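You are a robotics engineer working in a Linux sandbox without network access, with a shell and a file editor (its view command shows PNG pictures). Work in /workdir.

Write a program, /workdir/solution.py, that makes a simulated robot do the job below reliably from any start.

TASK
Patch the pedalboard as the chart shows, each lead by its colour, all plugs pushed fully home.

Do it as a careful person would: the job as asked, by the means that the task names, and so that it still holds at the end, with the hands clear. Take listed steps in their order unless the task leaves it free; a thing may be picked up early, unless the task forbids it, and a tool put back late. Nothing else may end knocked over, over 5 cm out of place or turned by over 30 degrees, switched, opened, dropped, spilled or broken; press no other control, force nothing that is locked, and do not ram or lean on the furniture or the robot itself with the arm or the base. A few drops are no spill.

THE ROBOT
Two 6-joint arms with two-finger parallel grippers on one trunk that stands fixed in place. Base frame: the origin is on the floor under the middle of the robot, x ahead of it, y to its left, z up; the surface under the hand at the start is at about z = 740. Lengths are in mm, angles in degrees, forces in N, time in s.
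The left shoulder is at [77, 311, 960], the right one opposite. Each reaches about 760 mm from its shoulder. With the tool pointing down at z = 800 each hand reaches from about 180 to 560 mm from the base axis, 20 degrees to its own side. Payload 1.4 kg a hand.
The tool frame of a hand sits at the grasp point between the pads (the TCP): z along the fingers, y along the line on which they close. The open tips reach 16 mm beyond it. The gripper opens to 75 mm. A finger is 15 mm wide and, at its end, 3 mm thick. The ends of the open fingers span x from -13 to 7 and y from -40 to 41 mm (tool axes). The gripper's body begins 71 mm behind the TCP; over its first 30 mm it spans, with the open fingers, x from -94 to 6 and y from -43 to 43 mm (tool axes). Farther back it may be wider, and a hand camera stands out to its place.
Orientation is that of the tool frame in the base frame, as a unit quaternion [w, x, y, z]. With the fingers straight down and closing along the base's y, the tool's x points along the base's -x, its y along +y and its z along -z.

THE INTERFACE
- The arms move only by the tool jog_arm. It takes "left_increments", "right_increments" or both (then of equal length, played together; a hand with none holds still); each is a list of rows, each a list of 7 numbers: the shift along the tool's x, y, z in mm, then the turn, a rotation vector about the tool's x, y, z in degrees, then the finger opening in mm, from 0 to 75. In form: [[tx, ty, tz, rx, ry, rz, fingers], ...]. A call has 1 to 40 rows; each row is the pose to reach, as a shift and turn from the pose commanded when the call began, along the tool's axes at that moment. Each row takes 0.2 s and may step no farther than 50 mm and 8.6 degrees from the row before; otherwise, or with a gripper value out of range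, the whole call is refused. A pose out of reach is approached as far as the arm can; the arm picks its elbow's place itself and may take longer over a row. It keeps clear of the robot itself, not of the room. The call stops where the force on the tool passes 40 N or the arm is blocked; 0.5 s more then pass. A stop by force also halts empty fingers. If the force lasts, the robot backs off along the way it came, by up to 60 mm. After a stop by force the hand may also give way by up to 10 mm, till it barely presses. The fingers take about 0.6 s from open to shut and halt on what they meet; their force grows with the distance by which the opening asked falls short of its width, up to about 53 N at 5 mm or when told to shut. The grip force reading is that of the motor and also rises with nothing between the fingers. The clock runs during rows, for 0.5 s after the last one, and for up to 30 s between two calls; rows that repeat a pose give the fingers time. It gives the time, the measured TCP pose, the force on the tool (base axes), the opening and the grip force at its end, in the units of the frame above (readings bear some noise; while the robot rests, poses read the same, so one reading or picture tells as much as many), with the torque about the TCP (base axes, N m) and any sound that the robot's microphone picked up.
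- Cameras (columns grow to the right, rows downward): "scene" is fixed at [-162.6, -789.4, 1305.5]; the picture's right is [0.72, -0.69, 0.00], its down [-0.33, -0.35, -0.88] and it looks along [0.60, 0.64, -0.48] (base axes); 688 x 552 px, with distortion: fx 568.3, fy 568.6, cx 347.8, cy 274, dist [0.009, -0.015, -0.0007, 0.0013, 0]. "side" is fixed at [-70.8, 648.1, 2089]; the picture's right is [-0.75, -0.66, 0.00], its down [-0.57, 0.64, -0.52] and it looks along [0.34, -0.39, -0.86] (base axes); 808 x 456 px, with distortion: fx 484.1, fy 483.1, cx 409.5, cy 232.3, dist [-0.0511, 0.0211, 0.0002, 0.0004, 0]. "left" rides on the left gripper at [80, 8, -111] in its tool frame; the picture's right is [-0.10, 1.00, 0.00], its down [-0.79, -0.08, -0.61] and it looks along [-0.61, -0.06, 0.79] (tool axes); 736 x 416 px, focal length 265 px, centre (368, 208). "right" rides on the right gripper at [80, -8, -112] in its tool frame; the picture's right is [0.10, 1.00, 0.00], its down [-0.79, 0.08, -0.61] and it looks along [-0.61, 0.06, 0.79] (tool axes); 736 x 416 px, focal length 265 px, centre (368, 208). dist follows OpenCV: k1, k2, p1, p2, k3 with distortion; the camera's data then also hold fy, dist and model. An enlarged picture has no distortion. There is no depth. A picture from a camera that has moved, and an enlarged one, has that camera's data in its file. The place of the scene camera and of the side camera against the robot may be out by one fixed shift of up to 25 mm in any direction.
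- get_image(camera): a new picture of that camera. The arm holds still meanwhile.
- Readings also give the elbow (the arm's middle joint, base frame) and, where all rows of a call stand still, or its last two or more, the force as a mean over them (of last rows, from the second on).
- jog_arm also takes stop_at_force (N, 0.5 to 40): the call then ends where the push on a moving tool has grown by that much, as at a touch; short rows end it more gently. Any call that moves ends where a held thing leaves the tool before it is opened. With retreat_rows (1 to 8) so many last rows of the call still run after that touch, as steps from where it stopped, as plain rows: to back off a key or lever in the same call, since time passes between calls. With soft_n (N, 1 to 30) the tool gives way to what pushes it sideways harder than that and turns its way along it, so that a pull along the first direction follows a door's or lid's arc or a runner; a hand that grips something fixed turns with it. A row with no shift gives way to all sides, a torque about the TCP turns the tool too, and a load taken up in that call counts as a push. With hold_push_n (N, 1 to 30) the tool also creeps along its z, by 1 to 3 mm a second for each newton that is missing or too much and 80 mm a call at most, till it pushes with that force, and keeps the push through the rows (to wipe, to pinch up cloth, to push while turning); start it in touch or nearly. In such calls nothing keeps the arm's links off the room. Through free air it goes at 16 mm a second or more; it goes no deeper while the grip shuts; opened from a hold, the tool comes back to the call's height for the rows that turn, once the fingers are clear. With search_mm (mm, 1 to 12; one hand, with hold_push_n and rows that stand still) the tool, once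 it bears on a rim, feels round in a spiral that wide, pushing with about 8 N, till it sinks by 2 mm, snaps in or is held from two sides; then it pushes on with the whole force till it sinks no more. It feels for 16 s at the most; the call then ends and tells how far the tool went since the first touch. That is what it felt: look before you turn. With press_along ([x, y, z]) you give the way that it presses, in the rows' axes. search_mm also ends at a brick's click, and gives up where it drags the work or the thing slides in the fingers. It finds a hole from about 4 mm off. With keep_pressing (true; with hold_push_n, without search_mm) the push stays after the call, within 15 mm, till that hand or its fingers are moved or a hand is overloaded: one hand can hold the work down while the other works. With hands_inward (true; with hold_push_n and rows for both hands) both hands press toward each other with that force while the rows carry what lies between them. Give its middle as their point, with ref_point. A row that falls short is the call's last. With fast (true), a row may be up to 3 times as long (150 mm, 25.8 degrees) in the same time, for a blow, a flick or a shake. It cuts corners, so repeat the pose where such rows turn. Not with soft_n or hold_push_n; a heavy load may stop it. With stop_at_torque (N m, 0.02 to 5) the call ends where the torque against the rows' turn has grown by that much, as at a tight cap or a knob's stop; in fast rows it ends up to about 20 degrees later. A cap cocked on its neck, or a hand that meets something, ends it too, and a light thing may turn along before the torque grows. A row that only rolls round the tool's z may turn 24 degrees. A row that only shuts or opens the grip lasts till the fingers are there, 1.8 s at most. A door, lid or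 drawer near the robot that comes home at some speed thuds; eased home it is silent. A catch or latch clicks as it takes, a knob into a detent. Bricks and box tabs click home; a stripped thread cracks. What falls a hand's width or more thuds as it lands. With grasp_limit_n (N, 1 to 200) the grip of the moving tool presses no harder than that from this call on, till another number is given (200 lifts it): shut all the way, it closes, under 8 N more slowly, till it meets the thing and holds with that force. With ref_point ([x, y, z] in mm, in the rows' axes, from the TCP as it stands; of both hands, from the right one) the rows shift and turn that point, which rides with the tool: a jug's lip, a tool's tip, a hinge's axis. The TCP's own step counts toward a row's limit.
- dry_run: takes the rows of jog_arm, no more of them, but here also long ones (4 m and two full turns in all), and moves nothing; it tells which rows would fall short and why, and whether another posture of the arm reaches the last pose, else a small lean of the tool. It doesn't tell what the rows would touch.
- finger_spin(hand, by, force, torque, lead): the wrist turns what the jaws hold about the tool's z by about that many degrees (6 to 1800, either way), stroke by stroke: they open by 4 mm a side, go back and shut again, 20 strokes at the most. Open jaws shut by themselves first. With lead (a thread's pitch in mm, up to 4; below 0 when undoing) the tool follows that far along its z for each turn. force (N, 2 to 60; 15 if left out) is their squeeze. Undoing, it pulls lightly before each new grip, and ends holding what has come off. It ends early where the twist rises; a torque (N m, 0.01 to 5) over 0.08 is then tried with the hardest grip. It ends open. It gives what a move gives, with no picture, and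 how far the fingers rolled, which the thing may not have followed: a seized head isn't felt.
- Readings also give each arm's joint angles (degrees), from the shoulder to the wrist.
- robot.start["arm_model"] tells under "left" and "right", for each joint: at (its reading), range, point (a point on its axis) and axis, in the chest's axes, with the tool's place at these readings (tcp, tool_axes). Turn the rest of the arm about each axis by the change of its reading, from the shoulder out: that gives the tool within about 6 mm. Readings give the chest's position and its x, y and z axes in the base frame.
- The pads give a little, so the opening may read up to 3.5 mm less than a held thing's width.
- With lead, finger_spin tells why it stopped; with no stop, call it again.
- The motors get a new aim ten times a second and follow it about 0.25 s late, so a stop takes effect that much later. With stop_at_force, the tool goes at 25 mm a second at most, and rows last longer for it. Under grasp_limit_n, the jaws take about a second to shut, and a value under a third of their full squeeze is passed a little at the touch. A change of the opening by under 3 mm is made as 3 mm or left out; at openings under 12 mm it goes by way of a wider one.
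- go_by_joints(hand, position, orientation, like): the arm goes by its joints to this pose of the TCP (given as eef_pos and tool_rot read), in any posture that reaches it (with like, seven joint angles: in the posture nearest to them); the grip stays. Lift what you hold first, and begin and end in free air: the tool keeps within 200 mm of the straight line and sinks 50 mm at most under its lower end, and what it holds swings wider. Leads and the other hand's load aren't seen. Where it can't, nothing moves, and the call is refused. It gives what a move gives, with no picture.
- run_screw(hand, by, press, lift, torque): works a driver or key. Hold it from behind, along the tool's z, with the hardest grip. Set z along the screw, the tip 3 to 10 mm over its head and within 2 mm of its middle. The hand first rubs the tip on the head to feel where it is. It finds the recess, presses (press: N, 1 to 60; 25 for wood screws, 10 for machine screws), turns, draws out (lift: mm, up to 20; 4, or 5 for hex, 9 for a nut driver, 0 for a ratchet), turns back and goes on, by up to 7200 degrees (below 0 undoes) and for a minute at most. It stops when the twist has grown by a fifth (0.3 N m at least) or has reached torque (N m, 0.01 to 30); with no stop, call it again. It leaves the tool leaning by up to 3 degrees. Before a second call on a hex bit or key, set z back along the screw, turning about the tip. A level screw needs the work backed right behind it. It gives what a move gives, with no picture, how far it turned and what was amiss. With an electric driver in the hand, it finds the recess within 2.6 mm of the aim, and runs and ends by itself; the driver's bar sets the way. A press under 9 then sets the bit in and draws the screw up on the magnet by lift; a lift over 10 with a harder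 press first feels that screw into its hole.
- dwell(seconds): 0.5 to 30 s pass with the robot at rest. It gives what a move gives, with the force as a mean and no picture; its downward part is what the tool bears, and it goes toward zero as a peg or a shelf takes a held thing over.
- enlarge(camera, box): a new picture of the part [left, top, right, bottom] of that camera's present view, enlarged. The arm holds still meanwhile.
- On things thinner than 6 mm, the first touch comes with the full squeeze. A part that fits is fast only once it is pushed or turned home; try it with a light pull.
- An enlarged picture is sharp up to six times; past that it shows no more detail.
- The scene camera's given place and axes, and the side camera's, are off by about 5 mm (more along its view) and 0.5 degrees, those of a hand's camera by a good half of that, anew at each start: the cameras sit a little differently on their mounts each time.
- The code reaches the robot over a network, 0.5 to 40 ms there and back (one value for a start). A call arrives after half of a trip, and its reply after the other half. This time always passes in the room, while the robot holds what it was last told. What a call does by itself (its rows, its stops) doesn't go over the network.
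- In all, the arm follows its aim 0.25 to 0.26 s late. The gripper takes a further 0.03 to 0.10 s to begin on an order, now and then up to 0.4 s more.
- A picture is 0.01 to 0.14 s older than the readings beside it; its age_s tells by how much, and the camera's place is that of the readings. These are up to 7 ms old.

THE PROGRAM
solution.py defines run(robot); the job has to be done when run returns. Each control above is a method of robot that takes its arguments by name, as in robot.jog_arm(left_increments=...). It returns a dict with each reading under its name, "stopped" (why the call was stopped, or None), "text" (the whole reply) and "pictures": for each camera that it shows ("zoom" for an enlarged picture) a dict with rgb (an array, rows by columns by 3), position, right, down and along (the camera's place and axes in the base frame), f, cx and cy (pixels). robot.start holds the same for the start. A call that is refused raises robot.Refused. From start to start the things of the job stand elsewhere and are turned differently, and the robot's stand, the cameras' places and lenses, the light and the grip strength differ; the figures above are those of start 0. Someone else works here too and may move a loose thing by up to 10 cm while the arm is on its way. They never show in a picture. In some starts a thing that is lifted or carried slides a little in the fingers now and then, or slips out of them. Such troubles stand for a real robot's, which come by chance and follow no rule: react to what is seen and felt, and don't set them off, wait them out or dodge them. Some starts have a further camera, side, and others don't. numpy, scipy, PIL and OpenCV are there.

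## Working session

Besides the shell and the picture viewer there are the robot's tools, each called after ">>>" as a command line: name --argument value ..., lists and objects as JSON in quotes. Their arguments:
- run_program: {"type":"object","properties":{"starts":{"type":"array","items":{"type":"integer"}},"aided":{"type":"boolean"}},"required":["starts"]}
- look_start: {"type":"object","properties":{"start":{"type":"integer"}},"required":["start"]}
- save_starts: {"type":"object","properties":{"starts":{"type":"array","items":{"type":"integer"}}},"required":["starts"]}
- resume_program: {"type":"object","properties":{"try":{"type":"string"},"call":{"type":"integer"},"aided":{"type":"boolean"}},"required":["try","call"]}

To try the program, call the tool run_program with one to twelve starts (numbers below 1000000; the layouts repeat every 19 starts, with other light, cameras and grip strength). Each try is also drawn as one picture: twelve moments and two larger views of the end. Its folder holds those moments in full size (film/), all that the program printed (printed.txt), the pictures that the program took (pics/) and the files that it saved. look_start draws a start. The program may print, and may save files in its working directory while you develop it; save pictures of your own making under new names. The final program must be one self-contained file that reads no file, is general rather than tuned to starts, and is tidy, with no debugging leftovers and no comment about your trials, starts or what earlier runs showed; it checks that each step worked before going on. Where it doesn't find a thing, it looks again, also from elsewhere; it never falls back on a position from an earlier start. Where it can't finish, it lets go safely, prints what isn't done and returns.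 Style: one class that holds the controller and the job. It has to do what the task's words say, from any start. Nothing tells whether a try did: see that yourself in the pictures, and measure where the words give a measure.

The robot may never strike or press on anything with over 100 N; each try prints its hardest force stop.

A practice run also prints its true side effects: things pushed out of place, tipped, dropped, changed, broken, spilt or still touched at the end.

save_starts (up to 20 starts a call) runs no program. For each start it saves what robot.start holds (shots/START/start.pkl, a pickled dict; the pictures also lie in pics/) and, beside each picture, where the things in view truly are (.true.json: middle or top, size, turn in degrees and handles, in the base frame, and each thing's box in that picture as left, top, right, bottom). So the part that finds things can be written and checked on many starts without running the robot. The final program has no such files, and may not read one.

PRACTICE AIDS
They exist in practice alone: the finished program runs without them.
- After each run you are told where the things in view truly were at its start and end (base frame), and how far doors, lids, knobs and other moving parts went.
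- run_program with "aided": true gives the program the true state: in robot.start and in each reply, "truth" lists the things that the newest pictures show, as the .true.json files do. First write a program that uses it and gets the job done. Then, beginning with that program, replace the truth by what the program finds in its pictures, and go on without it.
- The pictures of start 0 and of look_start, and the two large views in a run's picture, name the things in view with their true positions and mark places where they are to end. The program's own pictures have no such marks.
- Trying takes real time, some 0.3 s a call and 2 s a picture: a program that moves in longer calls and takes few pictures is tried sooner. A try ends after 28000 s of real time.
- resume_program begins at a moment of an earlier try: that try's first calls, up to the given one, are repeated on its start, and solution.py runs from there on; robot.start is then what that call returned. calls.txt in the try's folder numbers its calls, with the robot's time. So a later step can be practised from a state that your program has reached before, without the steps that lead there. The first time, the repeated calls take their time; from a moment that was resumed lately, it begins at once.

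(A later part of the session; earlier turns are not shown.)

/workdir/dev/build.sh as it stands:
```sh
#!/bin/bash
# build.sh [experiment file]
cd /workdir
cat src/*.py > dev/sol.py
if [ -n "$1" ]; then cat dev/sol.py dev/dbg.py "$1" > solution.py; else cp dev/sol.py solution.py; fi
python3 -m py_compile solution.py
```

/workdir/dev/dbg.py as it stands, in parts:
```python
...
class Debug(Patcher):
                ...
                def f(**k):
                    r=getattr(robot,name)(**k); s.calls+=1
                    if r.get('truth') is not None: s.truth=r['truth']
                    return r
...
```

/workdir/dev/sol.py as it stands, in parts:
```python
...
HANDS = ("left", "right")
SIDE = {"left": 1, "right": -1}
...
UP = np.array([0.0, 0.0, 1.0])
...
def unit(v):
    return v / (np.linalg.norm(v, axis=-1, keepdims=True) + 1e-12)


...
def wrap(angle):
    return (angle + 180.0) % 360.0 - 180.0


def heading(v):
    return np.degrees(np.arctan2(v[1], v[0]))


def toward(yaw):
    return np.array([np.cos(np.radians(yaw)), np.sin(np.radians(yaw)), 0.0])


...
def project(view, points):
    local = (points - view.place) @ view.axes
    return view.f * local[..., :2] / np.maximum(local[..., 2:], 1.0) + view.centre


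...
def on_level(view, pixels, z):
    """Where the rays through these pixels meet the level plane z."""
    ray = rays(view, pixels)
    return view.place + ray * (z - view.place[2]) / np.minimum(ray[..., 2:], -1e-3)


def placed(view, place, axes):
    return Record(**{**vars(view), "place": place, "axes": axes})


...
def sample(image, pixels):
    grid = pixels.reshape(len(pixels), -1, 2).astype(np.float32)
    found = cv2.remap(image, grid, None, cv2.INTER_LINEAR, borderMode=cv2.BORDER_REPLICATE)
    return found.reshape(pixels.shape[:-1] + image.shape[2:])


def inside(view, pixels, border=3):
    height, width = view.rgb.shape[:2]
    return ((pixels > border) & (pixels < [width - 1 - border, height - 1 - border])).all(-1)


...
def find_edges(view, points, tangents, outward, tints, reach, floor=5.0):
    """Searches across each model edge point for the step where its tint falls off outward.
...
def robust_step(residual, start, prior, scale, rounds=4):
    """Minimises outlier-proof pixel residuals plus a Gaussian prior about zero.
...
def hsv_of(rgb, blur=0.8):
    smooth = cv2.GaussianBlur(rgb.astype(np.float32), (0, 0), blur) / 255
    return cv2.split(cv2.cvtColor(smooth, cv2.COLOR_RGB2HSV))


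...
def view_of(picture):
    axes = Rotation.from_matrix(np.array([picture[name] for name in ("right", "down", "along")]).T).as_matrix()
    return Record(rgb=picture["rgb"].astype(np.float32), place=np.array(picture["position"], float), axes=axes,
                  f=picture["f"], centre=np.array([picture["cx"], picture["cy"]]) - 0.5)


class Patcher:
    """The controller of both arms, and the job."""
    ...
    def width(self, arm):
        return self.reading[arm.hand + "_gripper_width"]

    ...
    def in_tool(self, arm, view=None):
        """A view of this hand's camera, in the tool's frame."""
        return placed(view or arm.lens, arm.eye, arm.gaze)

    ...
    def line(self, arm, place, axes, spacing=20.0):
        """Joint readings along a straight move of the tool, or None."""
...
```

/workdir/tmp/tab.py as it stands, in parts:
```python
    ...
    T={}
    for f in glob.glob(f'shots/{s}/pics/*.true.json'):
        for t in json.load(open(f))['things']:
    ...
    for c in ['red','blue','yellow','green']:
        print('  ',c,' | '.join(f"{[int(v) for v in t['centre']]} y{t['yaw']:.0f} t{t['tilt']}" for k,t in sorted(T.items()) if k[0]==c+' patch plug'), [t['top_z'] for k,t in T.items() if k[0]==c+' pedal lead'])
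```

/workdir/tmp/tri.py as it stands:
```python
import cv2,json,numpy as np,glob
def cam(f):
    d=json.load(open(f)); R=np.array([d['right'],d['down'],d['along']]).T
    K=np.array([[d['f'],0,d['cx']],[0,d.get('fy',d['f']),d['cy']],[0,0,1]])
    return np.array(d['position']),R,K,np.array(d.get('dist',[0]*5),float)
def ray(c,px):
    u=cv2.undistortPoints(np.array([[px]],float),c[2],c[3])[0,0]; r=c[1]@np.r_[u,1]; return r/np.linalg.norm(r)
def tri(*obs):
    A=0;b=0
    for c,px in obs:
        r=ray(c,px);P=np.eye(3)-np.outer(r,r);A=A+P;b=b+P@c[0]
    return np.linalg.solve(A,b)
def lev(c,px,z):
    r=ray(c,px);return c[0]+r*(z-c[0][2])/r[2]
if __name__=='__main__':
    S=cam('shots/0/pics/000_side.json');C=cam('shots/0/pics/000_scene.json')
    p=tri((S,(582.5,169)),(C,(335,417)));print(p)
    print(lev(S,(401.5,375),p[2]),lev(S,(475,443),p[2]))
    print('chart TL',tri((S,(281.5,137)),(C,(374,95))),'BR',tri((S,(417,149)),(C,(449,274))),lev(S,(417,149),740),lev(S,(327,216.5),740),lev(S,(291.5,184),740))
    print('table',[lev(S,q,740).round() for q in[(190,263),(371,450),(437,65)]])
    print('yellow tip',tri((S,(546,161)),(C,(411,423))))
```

View /workdir/tmp/a.jpg

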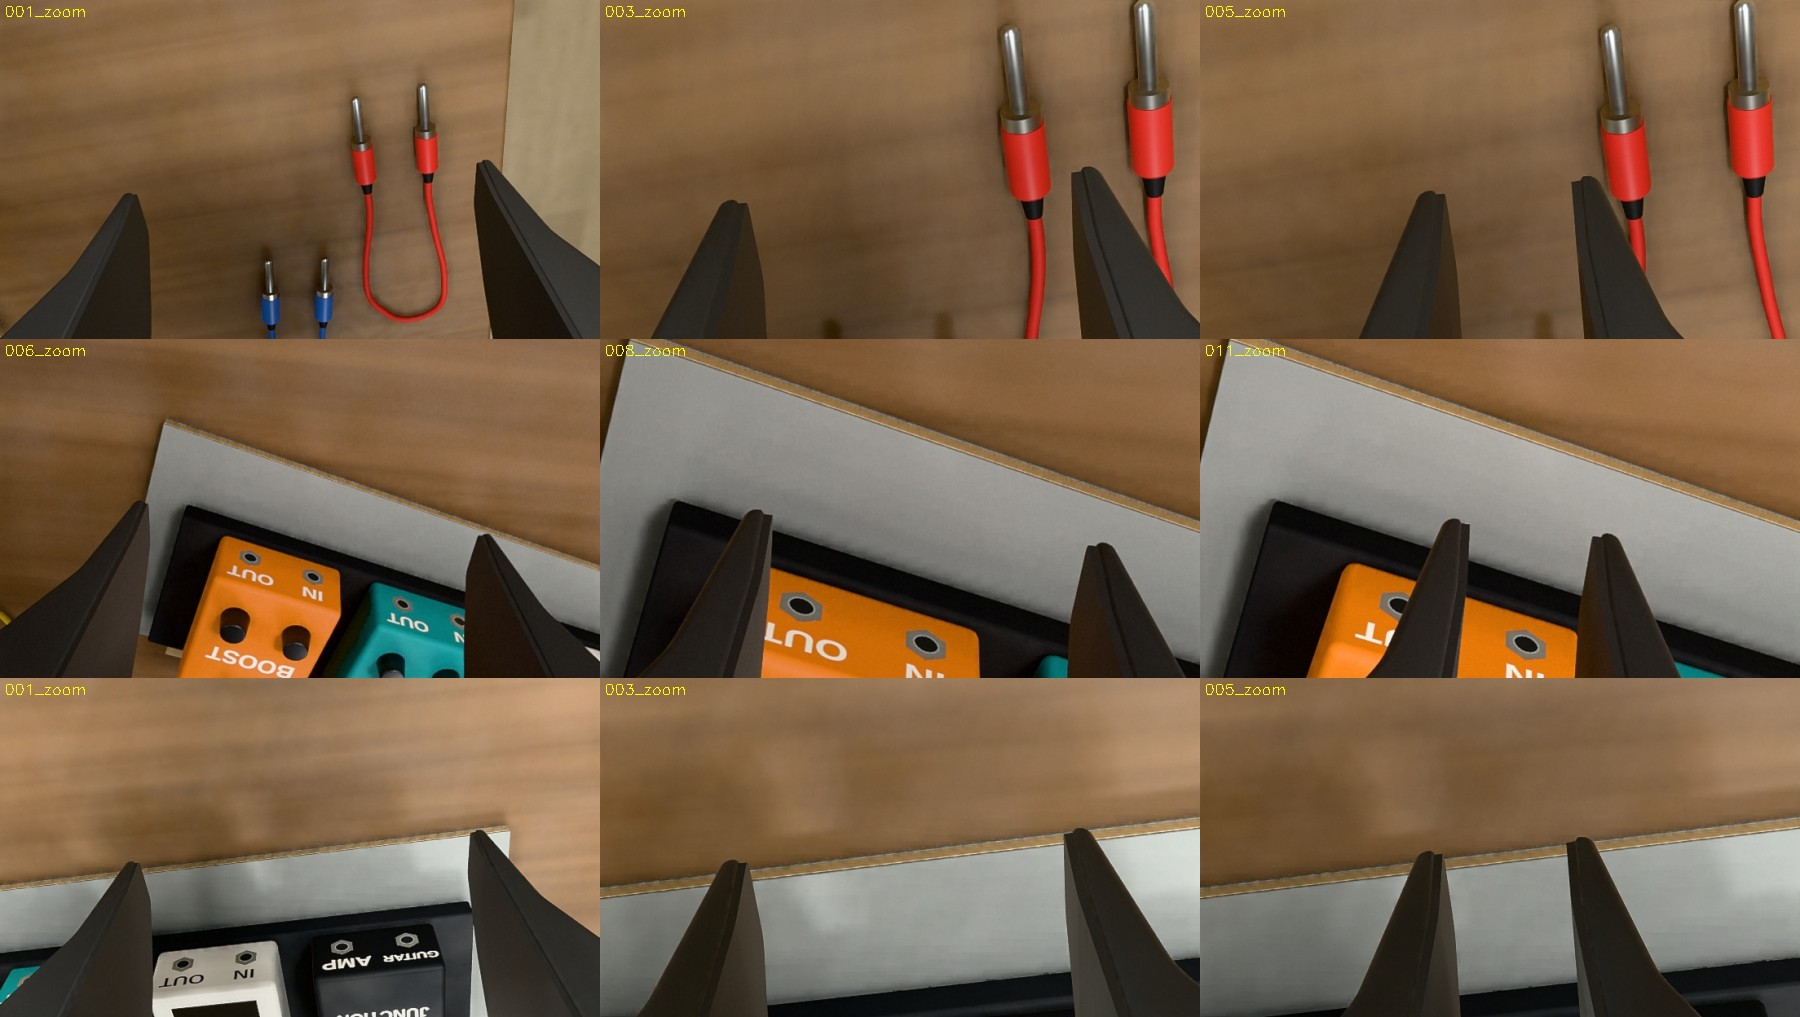

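```bash
cd /workdir && cat > tmp/apex.py <<'E'
import sys; sys.path.insert(0,'dev')
from sol import *
import pickle,json
np.set_printoptions(precision=2,suppress=True,linewidth=200)
def P(start):
    class Rb: pass
    r=Rb(); r.start=pickle.load(open(f'shots/{start}/start.pkl','rb')); return Patcher(r)
def apex(view,guess,size):
    """Top of the dark finger near a pixel."""
    k=4
    x0,y0=np.round(guess-size).astype(int); 
    patch=view.rgb[y0:y0+2*size,x0:x0+2*size].max(2)
    patch=cv2.resize(patch,None,fx=k,fy=k,interpolation=cv2.INTER_CUBIC)
    back=np.median(patch[:len(patch)//3]); dark=np.percentile(patch[-len(patch)//4:],8)
    m=(patch<(back+dark)/2).astype(np.uint8)
    n,lab=cv2.connectedComponents(m); c=np.bincount(lab[-1],minlength=n); c[0]=0
    m=lab==c.argmax(); mm=view.f/145*k
    top=np.flatnonzero(m.sum(1)>1.6*mm)[0]
    col=np.flatnonzero(m[int(top+1.5*mm)]).mean()
    return (np.array([col,top-0.5])+0.5)/k-0.5+[x0,y0],back,dark
if __name__=='__main__':
  out=[]
  for s in range(19):
    p=P(s)
    for h in HANDS:
        a=p.arms[h]; v=p.in_tool(a,view_of(p.robot.start['pictures'][h])); w=p.width(a)
        T=np.array([[6,sg*(w/2+1.5),16] for sg in(-1,1)]); g=project(v,T)
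        r=[apex(v,x,16) for x in g]; px=np.array([x[0] for x in r])
        sol=least_squares(lambda e:(project(placed(v,v.place+e,v.axes),T)-px).ravel(),np.zeros(3))
        print(s,h,w,a.eye,round(v.f),sol.x,np.abs(sol.fun).max().round(2),[(int(x[1]),int(x[2])) for x in r],np.array(p.reading[h+'_eef_pos']))
        if np.abs(sol.fun).max()<.8 and np.abs(sol.x).max()<8: out.append(np.r_[sol.x,SIDE[h]])
  out=np.array(out)
  for sg in(1,-1): print(out[out[:,3]==sg].mean(0),out[out[:,3]==sg].std(0))
E
python3 tmp/apex.py
```

```text
0 left 75.0 [  80.08    7.17 -111.36] 265 [2.32 2.19 1.4 ] 0.33 [(165, 48), (167, 62)] [264.8 458.4 988. ]
0 right 75.0 [  79.89   -7.55 -111.9 ] 265 [-2.63  1.87  4.71] 0.06 [(139, 27), (140, 28)] [ 259.8 -466.5  989.1]
1 left 75.1 [  80.83    8.12 -111.1 ] 265 [-3.74  3.1  -3.38] 8.37 [(116, 33), (153, 41)] [289.3 424.9 988.6]
1 right 75.1 [  80.28   -7.65 -111.73] 265 [0.45 1.11 3.05] 0.38 [(162, 35), (150, 9)] [ 332.4 -267.2  991.5]
2 left 75.0 [  81.13    7.89 -111.17] 265 [-2.93 -0.81  6.23] 0.11 [(145, 45), (154, 48)] [266.6 454.1 988.5]Traceback (most recent call last):
  File "/workdir/tmp/apex.py", line 28, in <module>
    r=[apex(v,x,16) for x in g]; px=np.array([x[0] for x in r])
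       ~~~~^^^^^^^^
  File "/workdir/tmp/apex.py", line 18, in apex
    top=np.flatnonzero(m.sum(1)>1.6*mm)[0]
        ~~~~~~~~~~~~~~~~~~~~~~~~~~~~~~~^^^
IndexError: index 0 is out of bounds for axis 0 with size 0
```

```bash
cd /workdir && sed -i 's/top=np.flatnonzero(m.sum(1)>1.6\*mm)\[0\]/top=np.argmax(m.sum(1)>1.6*mm)/; s/col=np.flatnonzero(m\[int(top+1.5\*mm)\]).mean()/col=np.r_[np.flatnonzero(m[min(len(m)-1,int(top+1.5*mm))]),1e-9][:-1].mean() if m[min(len(m)-1,int(top+1.5*mm))].any() else 0/' tmp/apex.py && python3 tmp/apex.py
```

```text
0 left 75.0 [  80.08    7.17 -111.36] 265 [2.32 2.19 1.4 ] 0.33 [(165, 48), (167, 62)] [264.8 458.4 988. ]
0 right 75.0 [  79.89   -7.55 -111.9 ] 265 [-2.63  1.87  4.71] 0.06 [(139, 27), (140, 28)] [ 259.8 -466.5  989.1]
1 left 75.1 [  80.83    8.12 -111.1 ] 265 [-3.74  3.1  -3.38] 8.37 [(116, 33), (153, 41)] [289.3 424.9 988.6]
1 right 75.1 [  80.28   -7.65 -111.73] 265 [0.45 1.11 3.05] 0.38 [(162, 35), (150, 9)] [ 332.4 -267.2  991.5]
2 left 75.0 [  81.13    7.89 -111.17] 265 [-2.93 -0.81  6.23] 0.11 [(145, 45), (154, 48)] [266.6 454.1 988.5]
2 right 75.0 [  80.33   -8.03 -111.74] 265 [-15.11   4.6   11.01] 1.11 [(51, 43), (139, 51)] [ 291.3 -158.8  991.7]
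3 left 75.0 [  80.04    7.12 -111.36] 265 [-2.09  2.16  4.82] 0.44 [(158, 48), (181, 51)] [267.1 453.3 988.2]
3 right 75.0 [  80.1    -7.7  -111.75] 265 [-5.08 -2.54 11.68] 0.1 [(226, 21), (214, 63)] [ 297.9 -146.5  991.8]
4 left 75.0 [  80.71    7.7  -111.35] 265 [-3.31 -1.96  4.65] 0.38 [(121, 41), (151, 33)] [ 268.2  456.5 1009.1]
4 right 75.0 [  79.76   -8.13 -111.76] 265 [-0.84 -2.64  2.44] 1.09 [(126, 43), (150, 36)] [ 287.5 -169.2  991.3]
5 left 75.0 [  80.62    7.71 -111.21] 265 [ 0.31 -0.2   0.11] 0.15 [(183, 63), (214, 62)] [265.7 455.5 987.4]
5 right 75.0 [  80.09   -7.74 -111.48] 265 [-0.94 -0.44  3.94] 0.57 [(149, 34), (166, 39)] [ 256.2 -467.1  989.8]
6 left 75.0 [  80.85    7.66 -111.2 ] 265 [ 2.71 -1.4  -2.47] 0.34 [(129, 37), (148, 37)] [261.6 461.8 989.9]
6 right 75.0 [  79.75   -8.11 -111.69] 265 [  6.63   2.47 -12.78] 3.08 [(144, 31), (137, 21)] [ 298.4 -146.9  991.8]
7 left 75.1 [  79.07    8.54 -111.09] 265 [ 1.21 -0.34  5.19] 0.94 [(115, 1), (160, 38)] [315.9 238.8 990.9]
7 right 75.1 [  80.48   -7.72 -111.68] 265 [-0.52  4.77  0.57] 0.4 [(146, 24), (142, 18)] [ 287.1 -423.2  989.2]
8 left 75.0 [  81.13    7.73 -110.95] 265 [-2.34  0.28 -1.27] 0.31 [(154, 47), (172, 47)] [250.8 473.8 986.8]
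8 right 75.0 [  80.12   -7.77 -111.69] 265 [ 0.98  0.21 -0.86] 0.45 [(145, 40), (162, 44)] [ 269.7 -447.5 1018.1]
9 left 75.0 [  79.45    7.45 -111.3 ] 265 [ 1.41  0.25 -2.56] 5.86 [(194, 21), (138, 10)] [264.4  60.6 993.1]
9 right 75.0 [  80.06   -7.73 -111.77] 265 [1.41 1.09 0.83] 0.61 [(132, 43), (142, 37)] [ 244.3 -485.   990.4]
10 left 74.9 [  79.92    8.87 -111.22] 265 [-1.95 -1.57  4.46] 3.55 [(164, 47), (120, 57)] [263.4  73.9 991.7]
10 right 74.9 [  80.39   -7.69 -112.09] 265 [-1.86 -1.68  0.88] 0.38 [(133, 49), (149, 43)] [ 224.5 -501.8  988.7]
11 left 75.1 [  78.9     7.27 -111.2 ] 265 [-7.79  6.24  1.04] 6.48 [(38, 45), (187, 32)] [303.1 138.7 992.1]
11 right 75.1 [  79.96   -7.69 -111.55] 265 [-2.14  0.59  2.76] 0.11 [(171, 40), (130, 34)] [ 292.  -158.8  991.7]
12 left 74.9 [  80.09    6.93 -111.39] 265 [-8.18 -1.02  4.67] 7.27 [(14, 23), (140, 28)] [316.  114.5 992. ]
12 right 74.9 [  79.92   -7.68 -111.75] 265 [ 2.57 -0.66 -1.97] 0.35 [(139, 36), (151, 36)] [ 242.9 -486.6  988.7]
13 left 74.9 [  79.94    8.8  -111.44] 265 [-2.87 -2.32 -1.69] 2.41 [(141, 12), (131, 6)] [299.2 145.4 992.7]
13 right 74.9 [  80.2    -7.97 -112.  ] 265 [-3.11  2.47  3.94] 0.07 [(139, 42), (173, 37)] [ 263.9 -459.7  990.6]
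14 left 75.0 [  79.04    8.32 -111.28] 265 [-1.4  -1.88  0.47] 0.29 [(108, 31), (151, 32)] [293.5 159.9 991.6]
14 right 75.0 [  80.03   -7.87 -111.85] 265 [-5.3   0.52  5.98] 0.17 [(146, 38), (170, 35)] [ 275.2 -447.7 1027.3]
15 left 75.0 [  79.88    6.83 -111.62] 265 [0.   0.52 1.07] 0.22 [(92, 28), (138, 29)] [289.3 415.6 989.2]
15 right 75.0 [  79.95   -7.91 -111.97] 265 [-4.16  1.77  6.85] 0.23 [(101, 27), (136, 24)] [ 226.2 -501.2  989.3]
16 left 75.1 [  80.91    7.31 -110.7 ] 265 [-2.26 -5.51 -8.7 ] 4.84 [(134, 31), (142, 44)] [299.4 145.6 992.1]
16 right 75.1 [  80.02   -7.78 -111.66] 265 [-0.45 -1.68  3.37] 0.31 [(123, 27), (132, 26)] [ 258.3 -467.2 1010.2]
17 left 75.0 [  80.98    8.28 -111.35] 265 [-0.03 -2.06  1.68] 0.14 [(165, 57), (204, 72)] [266.2 461.9 987.9]
17 right 75.0 [  80.08   -7.94 -111.9 ] 265 [  3.13   2.96 -15.14] 7.17 [(190, 69), (63, 77)] [ 290.8 -161.8  991.4]
18 left 74.9 [  79.82    6.9  -111.2 ] 265 [ 1.93 -1.54  2.12] 0.61 [(137, 39), (148, 35)] [267.5 455.2 990.6]
18 right 74.9 [  79.84   -7.81 -111.88] 265 [ 0.95 -1.92  0.34] 0.8 [(106, 25), (149, 22)] [ 257.5 -468.5  990.8]
[-0.44 -0.43  1.71  1.  ] [2.04 1.49 2.52 0.  ]
[-1.21  0.76  2.62 -1.  ] [2.19 1.69 2.5  0.  ]
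```

```bash
cd /workdir && python3 - <<'E'
import cv2
a=cv2.imread('runs/007_start4/pics/022_zoom.png')
c=a[40:416,270:650]
c=cv2.resize(c,None,fx=3,fy=3,interpolation=cv2.INTER_CUBIC)
b=cv2.imread('runs/008_start4/pics/003_zoom.png')[0:376,470:736]
b=cv2.resize(b,None,fx=3,fy=3,interpolation=cv2.INTER_CUBIC)
import numpy as np
cv2.imwrite('tmp/a.png',np.hstack([c,b]))
E
```

```text
(no output)
```

View /workdir/tmp/a.png

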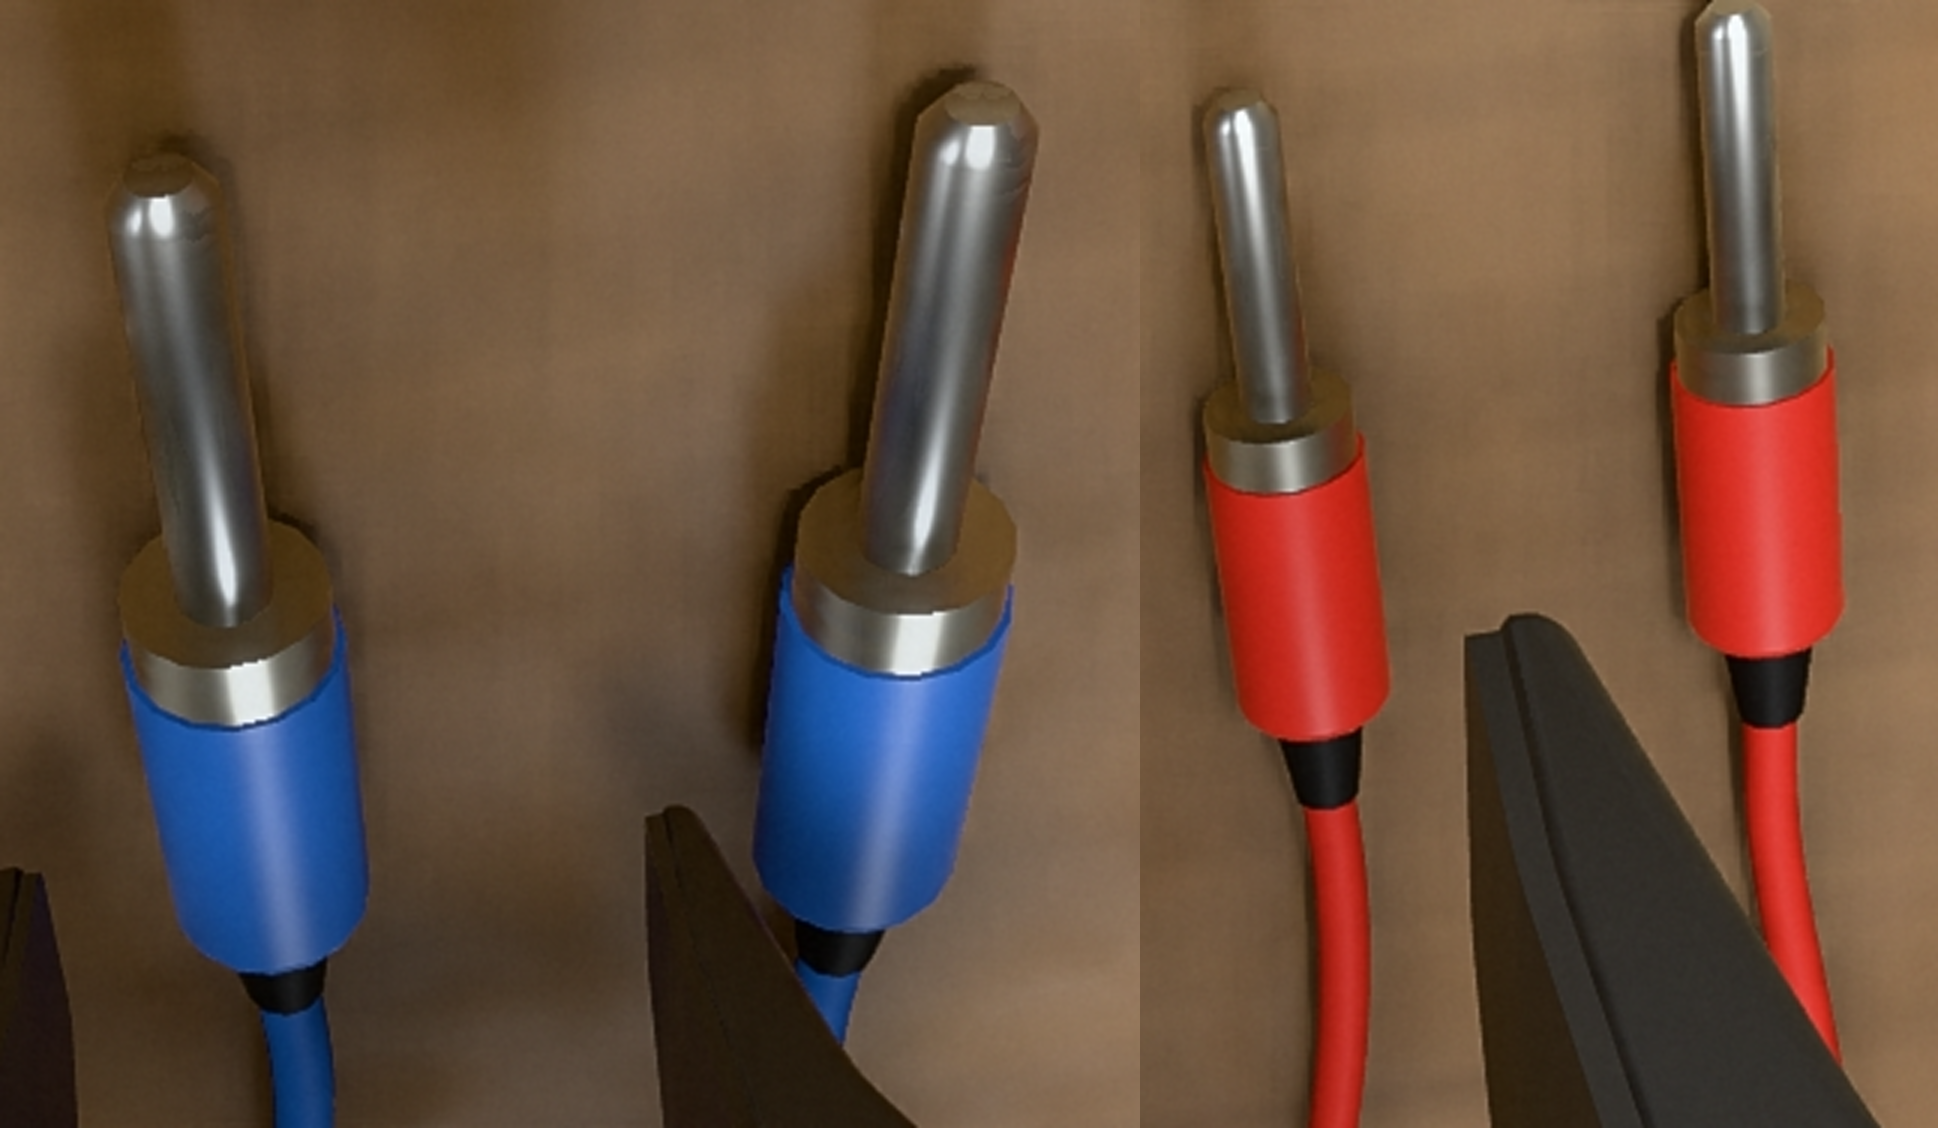

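```bash
cd /workdir && cat > src/c_plug.py <<'E'


# ---------------------------------------------------------------- the plugs
# A plug is the middle of its coloured barrel (place) and the way its pin points (way).

BARREL, RADIUS, COLLAR, TIP, BOOT = 12.5, 7.0, 17.5, 47.5, -22.5
HUES = {"red": (2, 13), "yellow": (47, 9), "green": (138, 22), "blue": (218, 17)}
TINTS = {"red": (1, -0.8, -0.2), "yellow": (0.2, 0.8, -1), "green": (-0.6, 1, -0.4), "blue": (-0.5, -0.5, 1)}


def colour_maps(rgb):
    """For each lead's colour, and for black, how much each pixel is of it (0 to 1)."""
    hue, sat, val = hsv_of(rgb, 0.6)
    maps = {"black": np.clip((0.42 - val) / 0.2, 0, 1)}
    for colour, (middle, spread) in HUES.items():
        pale = 0.5 if colour == "yellow" else 0.3
        maps[colour] = (np.clip(2.5 - 1.8 * np.abs(wrap(hue - middle)) / spread, 0, 1)
                        * np.clip((sat - pale) / 0.12, 0, 1) * np.clip((val - 0.14) / 0.1, 0, 1))
    return maps


def moved(plug, step):
    """A plug shifted by step[:3], with its pin swung and raised by step[3:] degrees."""
    side = unit(np.cross(plug.up, plug.way))
    way = unit(plug.way + np.radians(step[3] * side + step[4] * np.cross(plug.way, side)))
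    return Record(**{**vars(plug), "place": plug.place + step[:3], "way": way})


def plug_outline(eye, plug, behind):
    """Points on the rim of the barrel's colour as seen from eye: place, tangent and outward direction."""
    sight = eye - plug.place
    near = sight - plug.way * (sight @ plug.way)
    lift = RADIUS / max(np.linalg.norm(near), 1.5 * RADIUS)
    near = unit(near)
    side = np.cross(plug.way, near)
    parts = []
    for sign in (-1, 1):
        out = lift * near + sign * np.sqrt(1 - lift ** 2) * side
        parts.append((np.linspace(1.5 - BARREL, BARREL - 1.5, 14)[:, None] * plug.way + (RADIUS - 0.05) * out,
                      plug.way, out))
    angles = np.radians(np.linspace(-62, 62, 16))[:, None]
    ring, along = np.cos(angles) * near + np.sin(angles) * side, np.cos(angles) * side - np.sin(angles) * near
    parts.append((BARREL * plug.way + (RADIUS - (0.05 if behind else 0.4)) * ring, along, plug.way))
    if behind:
        angles = np.radians(np.r_[np.linspace(-75, -42, 6), np.linspace(42, 75, 6)])[:, None]
        ring, along = np.sin(angles) * side - np.cos(angles) * near, np.cos(angles) * side + np.sin(angles) * near
        parts.append((-BARREL * plug.way + (RADIUS - 0.05) * ring, along, ring))
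        angles = np.radians(np.linspace(-60, 60, 10))[:, None]
        ring, along = np.cos(angles) * near + np.sin(angles) * side, np.cos(angles) * side - np.sin(angles) * near
        parts.append((-BARREL * plug.way + BOOT_RADIUS * ring, along, -ring))
    else:
        parts.append((-BARREL * plug.way + (RADIUS - 0.05) * ring, along, -plug.way))
    points, tangents, outward = (np.vstack(column) for column in zip(*(np.broadcast_arrays(*part) for part in parts)))
    return points + plug.place, tangents, outward


BOOT_RADIUS = 4.2


def fit_plug(view, plug, spread, hidden=None, reach=3.0):
    """Fits a plug to its barrel's edges, starting within reach mm of them; spread is the prior for moved().

    The result also tells the share of edge points that agree, and its own spread.
    """
    scale = view.f / np.linalg.norm(plug.place - view.place)
    behind = (view.place - plug.place) @ plug.way < -BARREL
    prior, step = np.diag(1 / np.asarray(spread, float) ** 2), np.zeros(5)
    for span in (reach, reach * 0.7, reach * 0.4, 0.6, 0.4):
        span = max(2.0, span * scale)
        points, tangents, outward = plug_outline(view.place, moved(plug, step), behind)
        at = project(view, points)
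        seen = inside(view, at) & (True if hidden is None else sample(hidden, at[None])[0] == 0)
        seen = np.flatnonzero(seen)
        tints = np.tile(unit(np.array(TINTS[plug.colour], float)), (len(seen), 1))
        found, pixels, normals = find_edges(view, points[seen], tangents[seen], outward[seen], tints, span, 4.0)
        if len(found) < 12:
            return Record(**{**vars(plug), "share": 0.0, "spread": np.asarray(spread, float)})
        step, information, miss = robust_step(
            lambda x: ((project(view, plug_outline(view.place, moved(plug, x), behind)[0][seen[found]]) - pixels)
                       * normals).sum(1), step, prior, max(0.35, span / 6))
    share = (np.abs(miss) < max(0.7, 0.2 * scale)).sum() / len(points)
    return Record(**{**vars(moved(plug, step)), "share": share, "spread": np.sqrt(np.diag(np.linalg.inv(information)))})
E
cat > dev/tools.py <<'E'
import sys; sys.path.insert(0,'/workdir/dev')
import sol
from sol import *
import pickle,json,glob,os
np.set_printoptions(precision=2,suppress=True,linewidth=200)
def load(f):
    d=json.load(open(f[:-4]+'.json')); d['rgb']=cv2.imread(f)[...,::-1]; return view_of(d)
def P(start):
    class Rb: pass
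    r=Rb(); r.start=pickle.load(open(f'/workdir/shots/{start}/start.pkl','rb')); return Patcher(r)
def canvas(v,k=1): return cv2.resize(np.ascontiguousarray(v.rgb[...,::-1]).astype(np.uint8),None,fx=k,fy=k,interpolation=cv2.INTER_CUBIC)
def dots(im,v,pts,k=1,col=(255,255,255),r=1):
    for p in project(v,np.asarray(pts)): cv2.circle(im,tuple(np.round(((p+.5)*k-.5)*16).astype(int).tolist()),r*16,col,-1,cv2.LINE_AA,4)
def ring(p,s,r):
    a=np.linspace(0,6.283,24,endpoint=False)[:,None];u=unit(np.cross(p.way,[.1,.2,1]));w=np.cross(p.way,u)
    return p.place+s*p.way+r*(np.cos(a)*u+np.sin(a)*w)
def draw_plug(im,v,p,k=1):
    dots(im,v,plug_outline(v.place,p,(v.place-p.place)@p.way<-sol.BARREL)[0],k)
    for s,r in((sol.COLLAR,6.6),(sol.COLLAR,3.15),(sol.TIP,1.8),(sol.BOOT,2.6)): dots(im,v,ring(p,s,r),k,(255,0,255))
E
cat > tmp/a.py <<'E'
import sys; sys.path.insert(0,'dev')
from tools import *
ims=[]
for f,col,pxs in[('runs/008_start4/pics/003_zoom.png','red',[(521,203),(676,171)]),('runs/007_start4/pics/022_zoom.png','blue',[(353,317),(563,304)])]:
    v=load(f)
    for L in (12,12.5,13,13.5,12.5):
      sol.BARREL=L; im=canvas(v,3); r=[]
      for px in pxs:
        # distance from width
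        best=None
        for z in np.arange(730,790,4):
          p=Record(colour=col,place=on_level(v,px,z),way=toward(180 if col=='red' else 172),up=UP)
          p=fit_plug(v,p,[10,10,10,10,4],reach=4); p=fit_plug(v,p,[10,10,10,10,10],reach=1)
          if best is None or p.share>best.share: best=p
        p=best; r.append(p)
        print(L,p.place,heading(p.way).round(1),np.degrees(np.arcsin(p.way[2])).round(1),p.share.round(2),p.spread); draw_plug(im,v,p,3)
      d=r[0].place-r[1].place; print('  sep',np.linalg.norm(d),d@r[0].way)
    ims.append(im[:,1400:] if col=='red' else im[:,800:1950])
cv2.imwrite('tmp/a.png',np.hstack(ims))
E
dev/build.sh && python3 tmp/a.py
```

```text
12 [394.98 490.19 748.48] -175.2 -1.4 0.78 [1.65 0.22 2.76 0.42 1.18]
12 [392.68 531.41 744.32] -175.5 -2.0 0.72 [1.74 0.55 2.98 0.49 1.25]
  sep 41.49518534329449 1.0280837823151172
12.5 [395.32 490.23 747.95] -175.2 0.7 0.8 [1.66 0.23 2.77 0.4  1.04]
12.5 [391.94 531.27 745.04] -175.1 2.0 0.77 [1.69 0.54 2.9  0.43 1.02]
  sep 41.2783725889692 0.07180066631249868
13 [395.01 490.21 747.79] -175.2 4.5 0.82 [1.68 0.23 2.84 0.38 0.9 ]
13 [391.87 531.24 745.18] -174.9 4.1 0.87 [1.69 0.54 2.91 0.4  0.89]
  sep 41.22699983296599 0.523890438319353
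13.5 [394.62 490.18 747.96] -175.1 7.7 0.9 [1.65 0.22 2.79 0.34 0.79]
13.5 [392.07 531.37 744.31] -174.5 7.0 0.83 [1.8  0.57 3.11 0.4  0.82]
  sep 41.434814703700454 1.4842826995645229
12.5 [395.32 490.23 747.95] -175.2 0.7 0.8 [1.66 0.23 2.77 0.4  1.04]
12.5 [391.94 531.27 745.04] -175.1 2.0 0.77 [1.69 0.54 2.9  0.43 1.02]
  sep 41.2783725889692 0.07180066631249868
12 [525.02 417.52 748.34] 174.5 0.8 0.83 [0.77 0.19 0.67 0.32 0.56]
12 [528.34 458.07 746.94] 173.4 0.9 0.77 [0.86 0.09 0.74 0.36 0.53]
  sep 40.71528143255614 -0.5451452876324162
12.5 [524.82 417.55 748.44] 174.2 2.9 0.9 [0.75 0.18 0.65 0.3  0.47]
12.5 [528.47 458.14 746.66] 174.1 2.8 0.8 [0.83 0.09 0.71 0.33 0.5 ]
  sep 40.790605134393694 -0.39686568060079375
13 [524.81 417.53 748.33] 174.0 4.4 0.85 [0.75 0.18 0.66 0.28 0.42]
13 [528.51 458.19 746.5 ] 174.4 4.6 0.78 [0.88 0.09 0.75 0.29 0.48]
  sep 40.86581154020652 -0.444815901892092
13.5 [524.69 417.55 748.36] 173.6 6.2 0.87 [0.76 0.19 0.67 0.27 0.4 ]
13.5 [528.64 458.22 746.31] 174.9 6.1 0.88 [0.8  0.08 0.69 0.26 0.41]
  sep 40.91269385311882 -0.3881772343569572
12.5 [524.82 417.55 748.44] 174.2 2.9 0.9 [0.75 0.18 0.65 0.3  0.47]
12.5 [528.47 458.14 746.66] 174.1 2.8 0.8 [0.83 0.09 0.71 0.33 0.5 ]
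  sep 40.790605134393694 -0.39686568060079375
```

View /workdir/tmp/a.png

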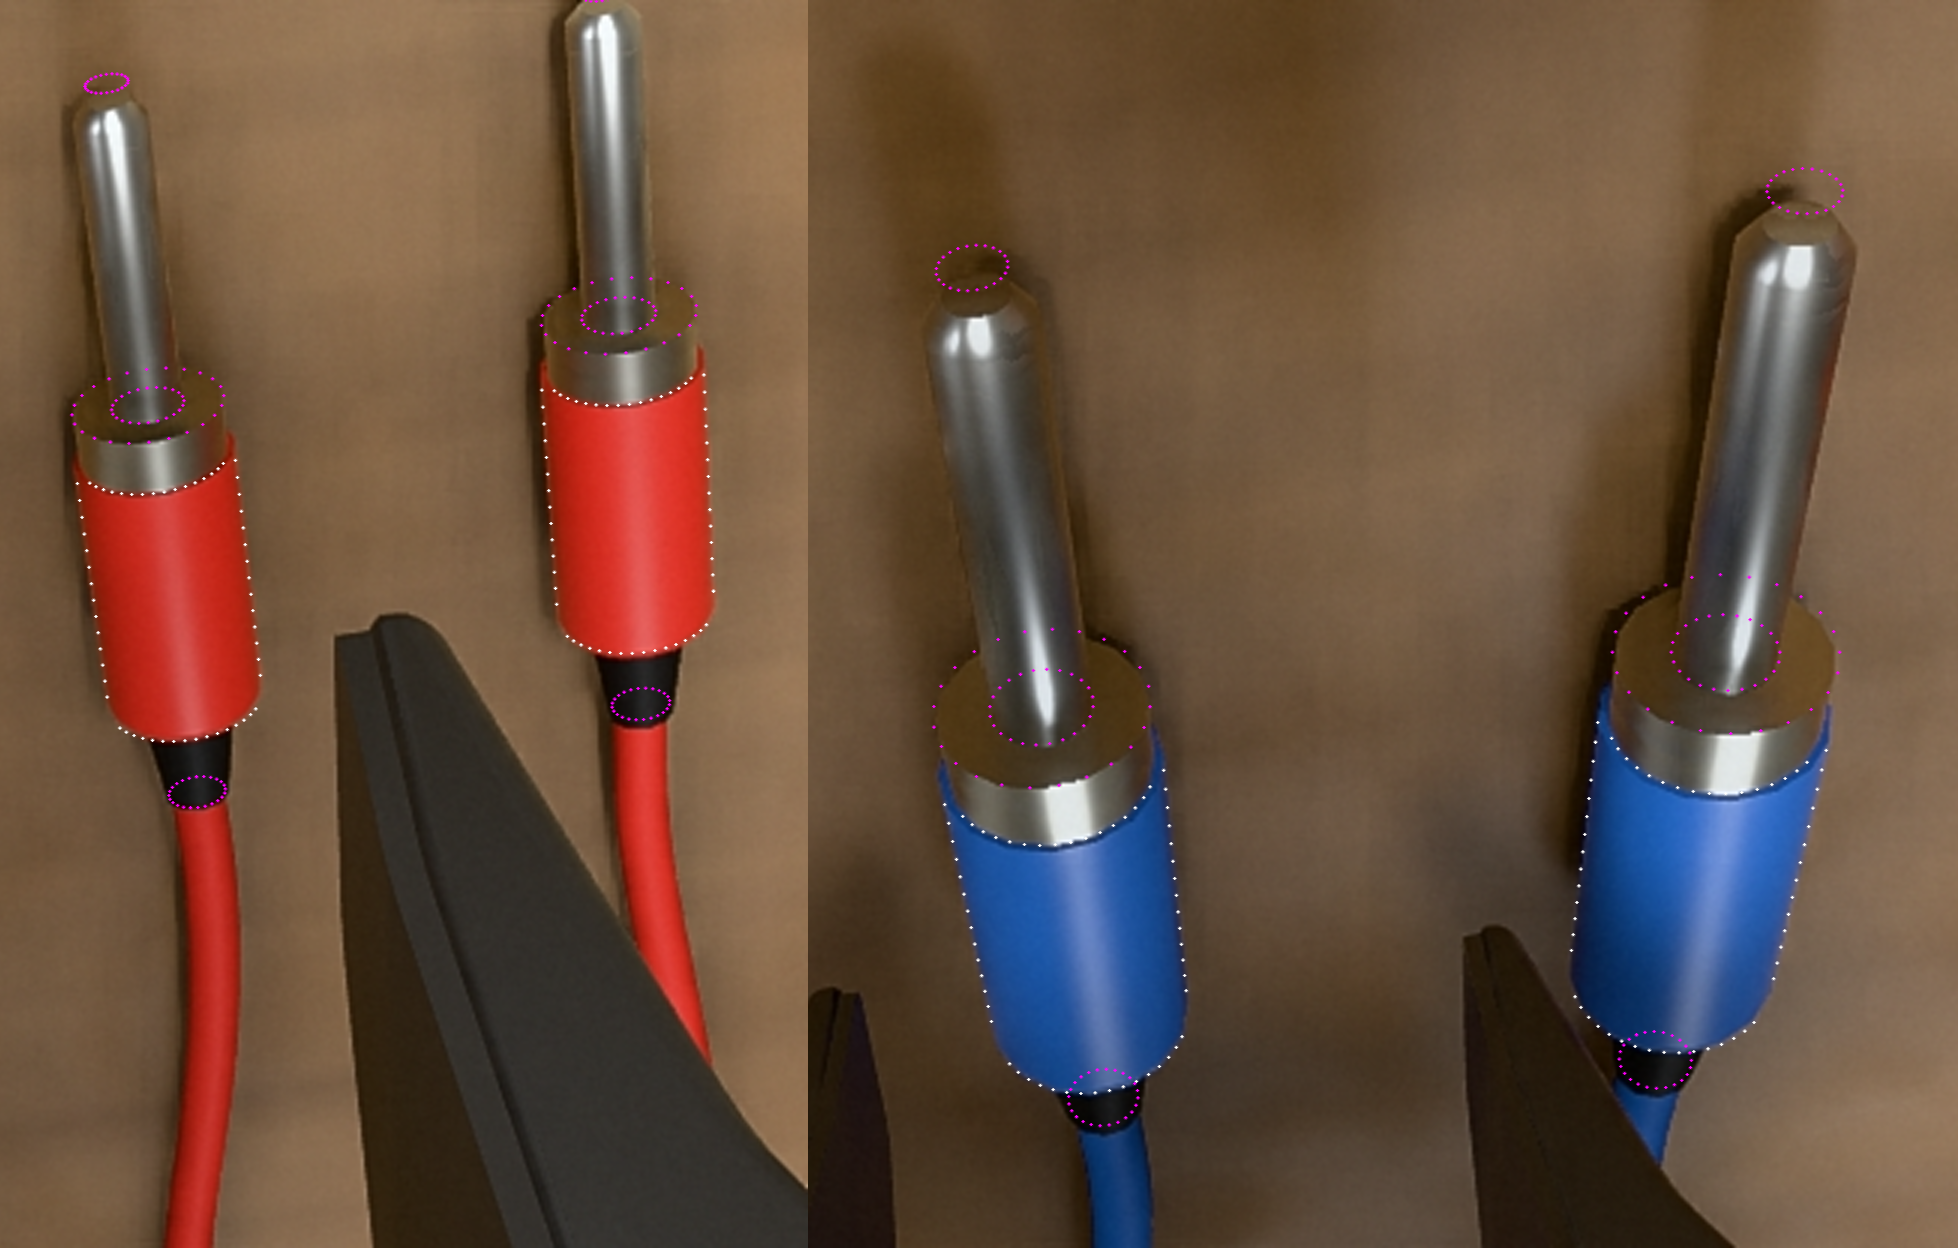

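```bash
cd /workdir && cat > tmp/a.py <<'E'
import sys; sys.path.insert(0,'dev')
from tools import *
def c(x,y,off): return (np.array([x+off,y])+.5)/3-.5
for f,col,px,marks in[('runs/008_start4/pics/003_zoom.png','red',(521,203),[c(108,98,1400),c(152,444,1400),c(200,809,1400)]),
  ('runs/007_start4/pics/022_zoom.png','blue',(353,317),[c(975,296,-8),c(1044,787,-8),c(1110,1133,-8)]),
  ('runs/007_start4/pics/022_zoom.png','blue',(563,304),[c(1800,224,-8),c(1727,734,-8),c(1655,1094,-8)])]:
    v=load(f)
    for L in (12,12.5,13,13.5,14):
        sol.BARREL=L; best=None
        for z in np.arange(730,790,4):
          p=Record(colour=col,place=on_level(v,px,z),way=toward(180 if col=='red' else 172),up=UP)
          p=fit_plug(v,p,[10,10,10,10,4],reach=4); p=fit_plug(v,p,[10,10,10,10,10],reach=1)
          if best is None or p.share>best.share: best=p
        p=best; e=v.place-p.place; near=unit(e-p.way*(e@p.way)); S=np.arange(-30,60,.02)
        o=[]
        for m,r in zip(marks,(0,6.6,2.6)):
            d=np.linalg.norm(project(v,p.place+S[:,None]*p.way+r*near)-m,axis=1); o+=[S[d.argmin()],d.min()]
        print(L,p.share.round(2),np.array(o),'total',round(o[0]-o[4],1),'pin',round(o[0]-o[2],1),'collar',round(o[2]-L,1),'boot',round(-o[4]-L,1))
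E
python3 tmp/a.py
```

```text
12 0.78 [ 45.32   0.19  16.6    0.03 -22.34   0.27] total 67.7 pin 28.7 collar 4.6 boot 10.3
12.5 0.8 [ 46.16   0.01  17.22   0.08 -22.74   0.37] total 68.9 pin 28.9 collar 4.7 boot 10.2
13 0.82 [ 47.3    0.13  17.94   0.13 -24.06   0.39] total 71.4 pin 29.4 collar 4.9 boot 11.1
13.5 0.9 [ 48.5    0.14  18.66   0.13 -25.32   0.4 ] total 73.8 pin 29.8 collar 5.2 boot 11.8
14 0.68 [ 48.12   0.28  18.88   0.18 -22.6    0.46] total 70.7 pin 29.2 collar 4.9 boot 8.6
12 0.83 [ 44.92   0.2   16.76   3.17 -22.5    0.46] total 67.4 pin 28.2 collar 4.8 boot 10.5
12.5 0.9 [ 45.88   0.33  17.5    3.2  -23.6    0.49] total 69.5 pin 28.4 collar 5.0 boot 11.1
13 0.85 [ 46.74   0.06  18.1    3.11 -24.64   0.39] total 71.4 pin 28.6 collar 5.1 boot 11.6
13.5 0.87 [ 47.78   0.59  18.86   3.24 -25.9    0.61] total 73.7 pin 28.9 collar 5.4 boot 12.4
14 0.88 [ 48.68   0.68  19.5    3.25 -26.94   0.66] total 75.6 pin 29.2 collar 5.5 boot 12.9
12 0.77 [ 44.72   0.69  16.88   5.2  -22.04   2.63] total 66.8 pin 27.8 collar 4.9 boot 10.0
12.5 0.8 [ 45.7    0.48  17.54   5.33 -23.2    2.03] total 68.9 pin 28.2 collar 5.0 boot 10.7
13 0.78 [ 46.68   0.2   18.22   5.23 -24.38   2.05] total 71.1 pin 28.5 collar 5.2 boot 11.4
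13.5 0.88 [ 47.64   0.68  18.9    5.29 -25.44   1.83] total 73.1 pin 28.7 collar 5.4 boot 11.9
14 0.87 [ 48.54   0.51  19.56   5.33 -26.64   2.01] total 75.2 pin 29.0 collar 5.6 boot 12.6
```

```bash
cd /workdir && sed -i 's/^BARREL, RADIUS, COLLAR, TIP, BOOT = .*/BARREL, RADIUS, COLLAR, TIP, BOOT = 12.75, 7.0, 17.75, 46.3, -23.7/' src/c_plug.py && cat > tmp/top.py <<'E'
import sys,os; sys.path.insert(0,'tmp')
from tri import *
ims=[]
for s in range(19):
    X,Y=np.meshgrid(np.arange(850,50,-3.),np.arange(750,-750,-3.),indexing='ij')
    Pw=np.stack([X,Y,0*X+743],-1).reshape(-1,3)
    name='side' if os.path.exists(f'shots/{s}/pics/000_side.png') else 'scene'
    c=cam(f'shots/{s}/pics/000_{name}.json'); im=cv2.imread(f'shots/{s}/pics/000_{name}.png')
    px=cv2.projectPoints((Pw-c[0])@c[1],np.zeros(3),np.zeros(3),c[2],c[3])[0].reshape(X.shape+(2,)).astype(np.float32)
    o=cv2.remap(im,px,None,cv2.INTER_LINEAR)
    f=lambda p:(int((750-p[1])/3),int((850-p[0])/3))
    T={}
    for n in os.listdir(f'shots/{s}/pics'):
        if n.endswith('true.json'):
            for t in json.load(open(f'shots/{s}/pics/'+n))['things']: T[(t['name'],tuple(t['centre']))]=t
    C=dict(red=(0,0,255),blue=(255,80,0),green=(0,200,0),yellow=(0,230,255))
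    for t in T.values():
        if 'patch plug' in t['name']:
            w=np.array([np.sin(np.radians(t['yaw'])),-np.cos(np.radians(t['yaw']))]); p=np.array(t['centre'][:2])
            cv2.arrowedLine(o,f(p-35*w),f(p+35*w),C[t['name'].split()[0]],2,tipLength=.3)
        if 'pedal lead' in t['name']: cv2.polylines(o,[np.array([f(p) for p in t['corners']])],True,C[t['name'].split()[0]],1)
    for y in(300,-300): cv2.circle(o,f((60,y)),4,(255,255,255),-1)
    cv2.line(o,f((150,435)),f((150,-435)),(255,255,255)); cv2.line(o,f((250,600)),f((250,-600)),(255,0,255))
    cv2.putText(o,str(s),(4,20),0,.7,(0,255,255),2); ims.append(o)
ims.append(ims[0]*0)
cv2.imwrite('tmp/a.jpg',np.vstack([np.hstack(ims[i:i+4]) for i in range(0,20,4)]))
E
python3 tmp/top.py
```

```text
(no output)
```

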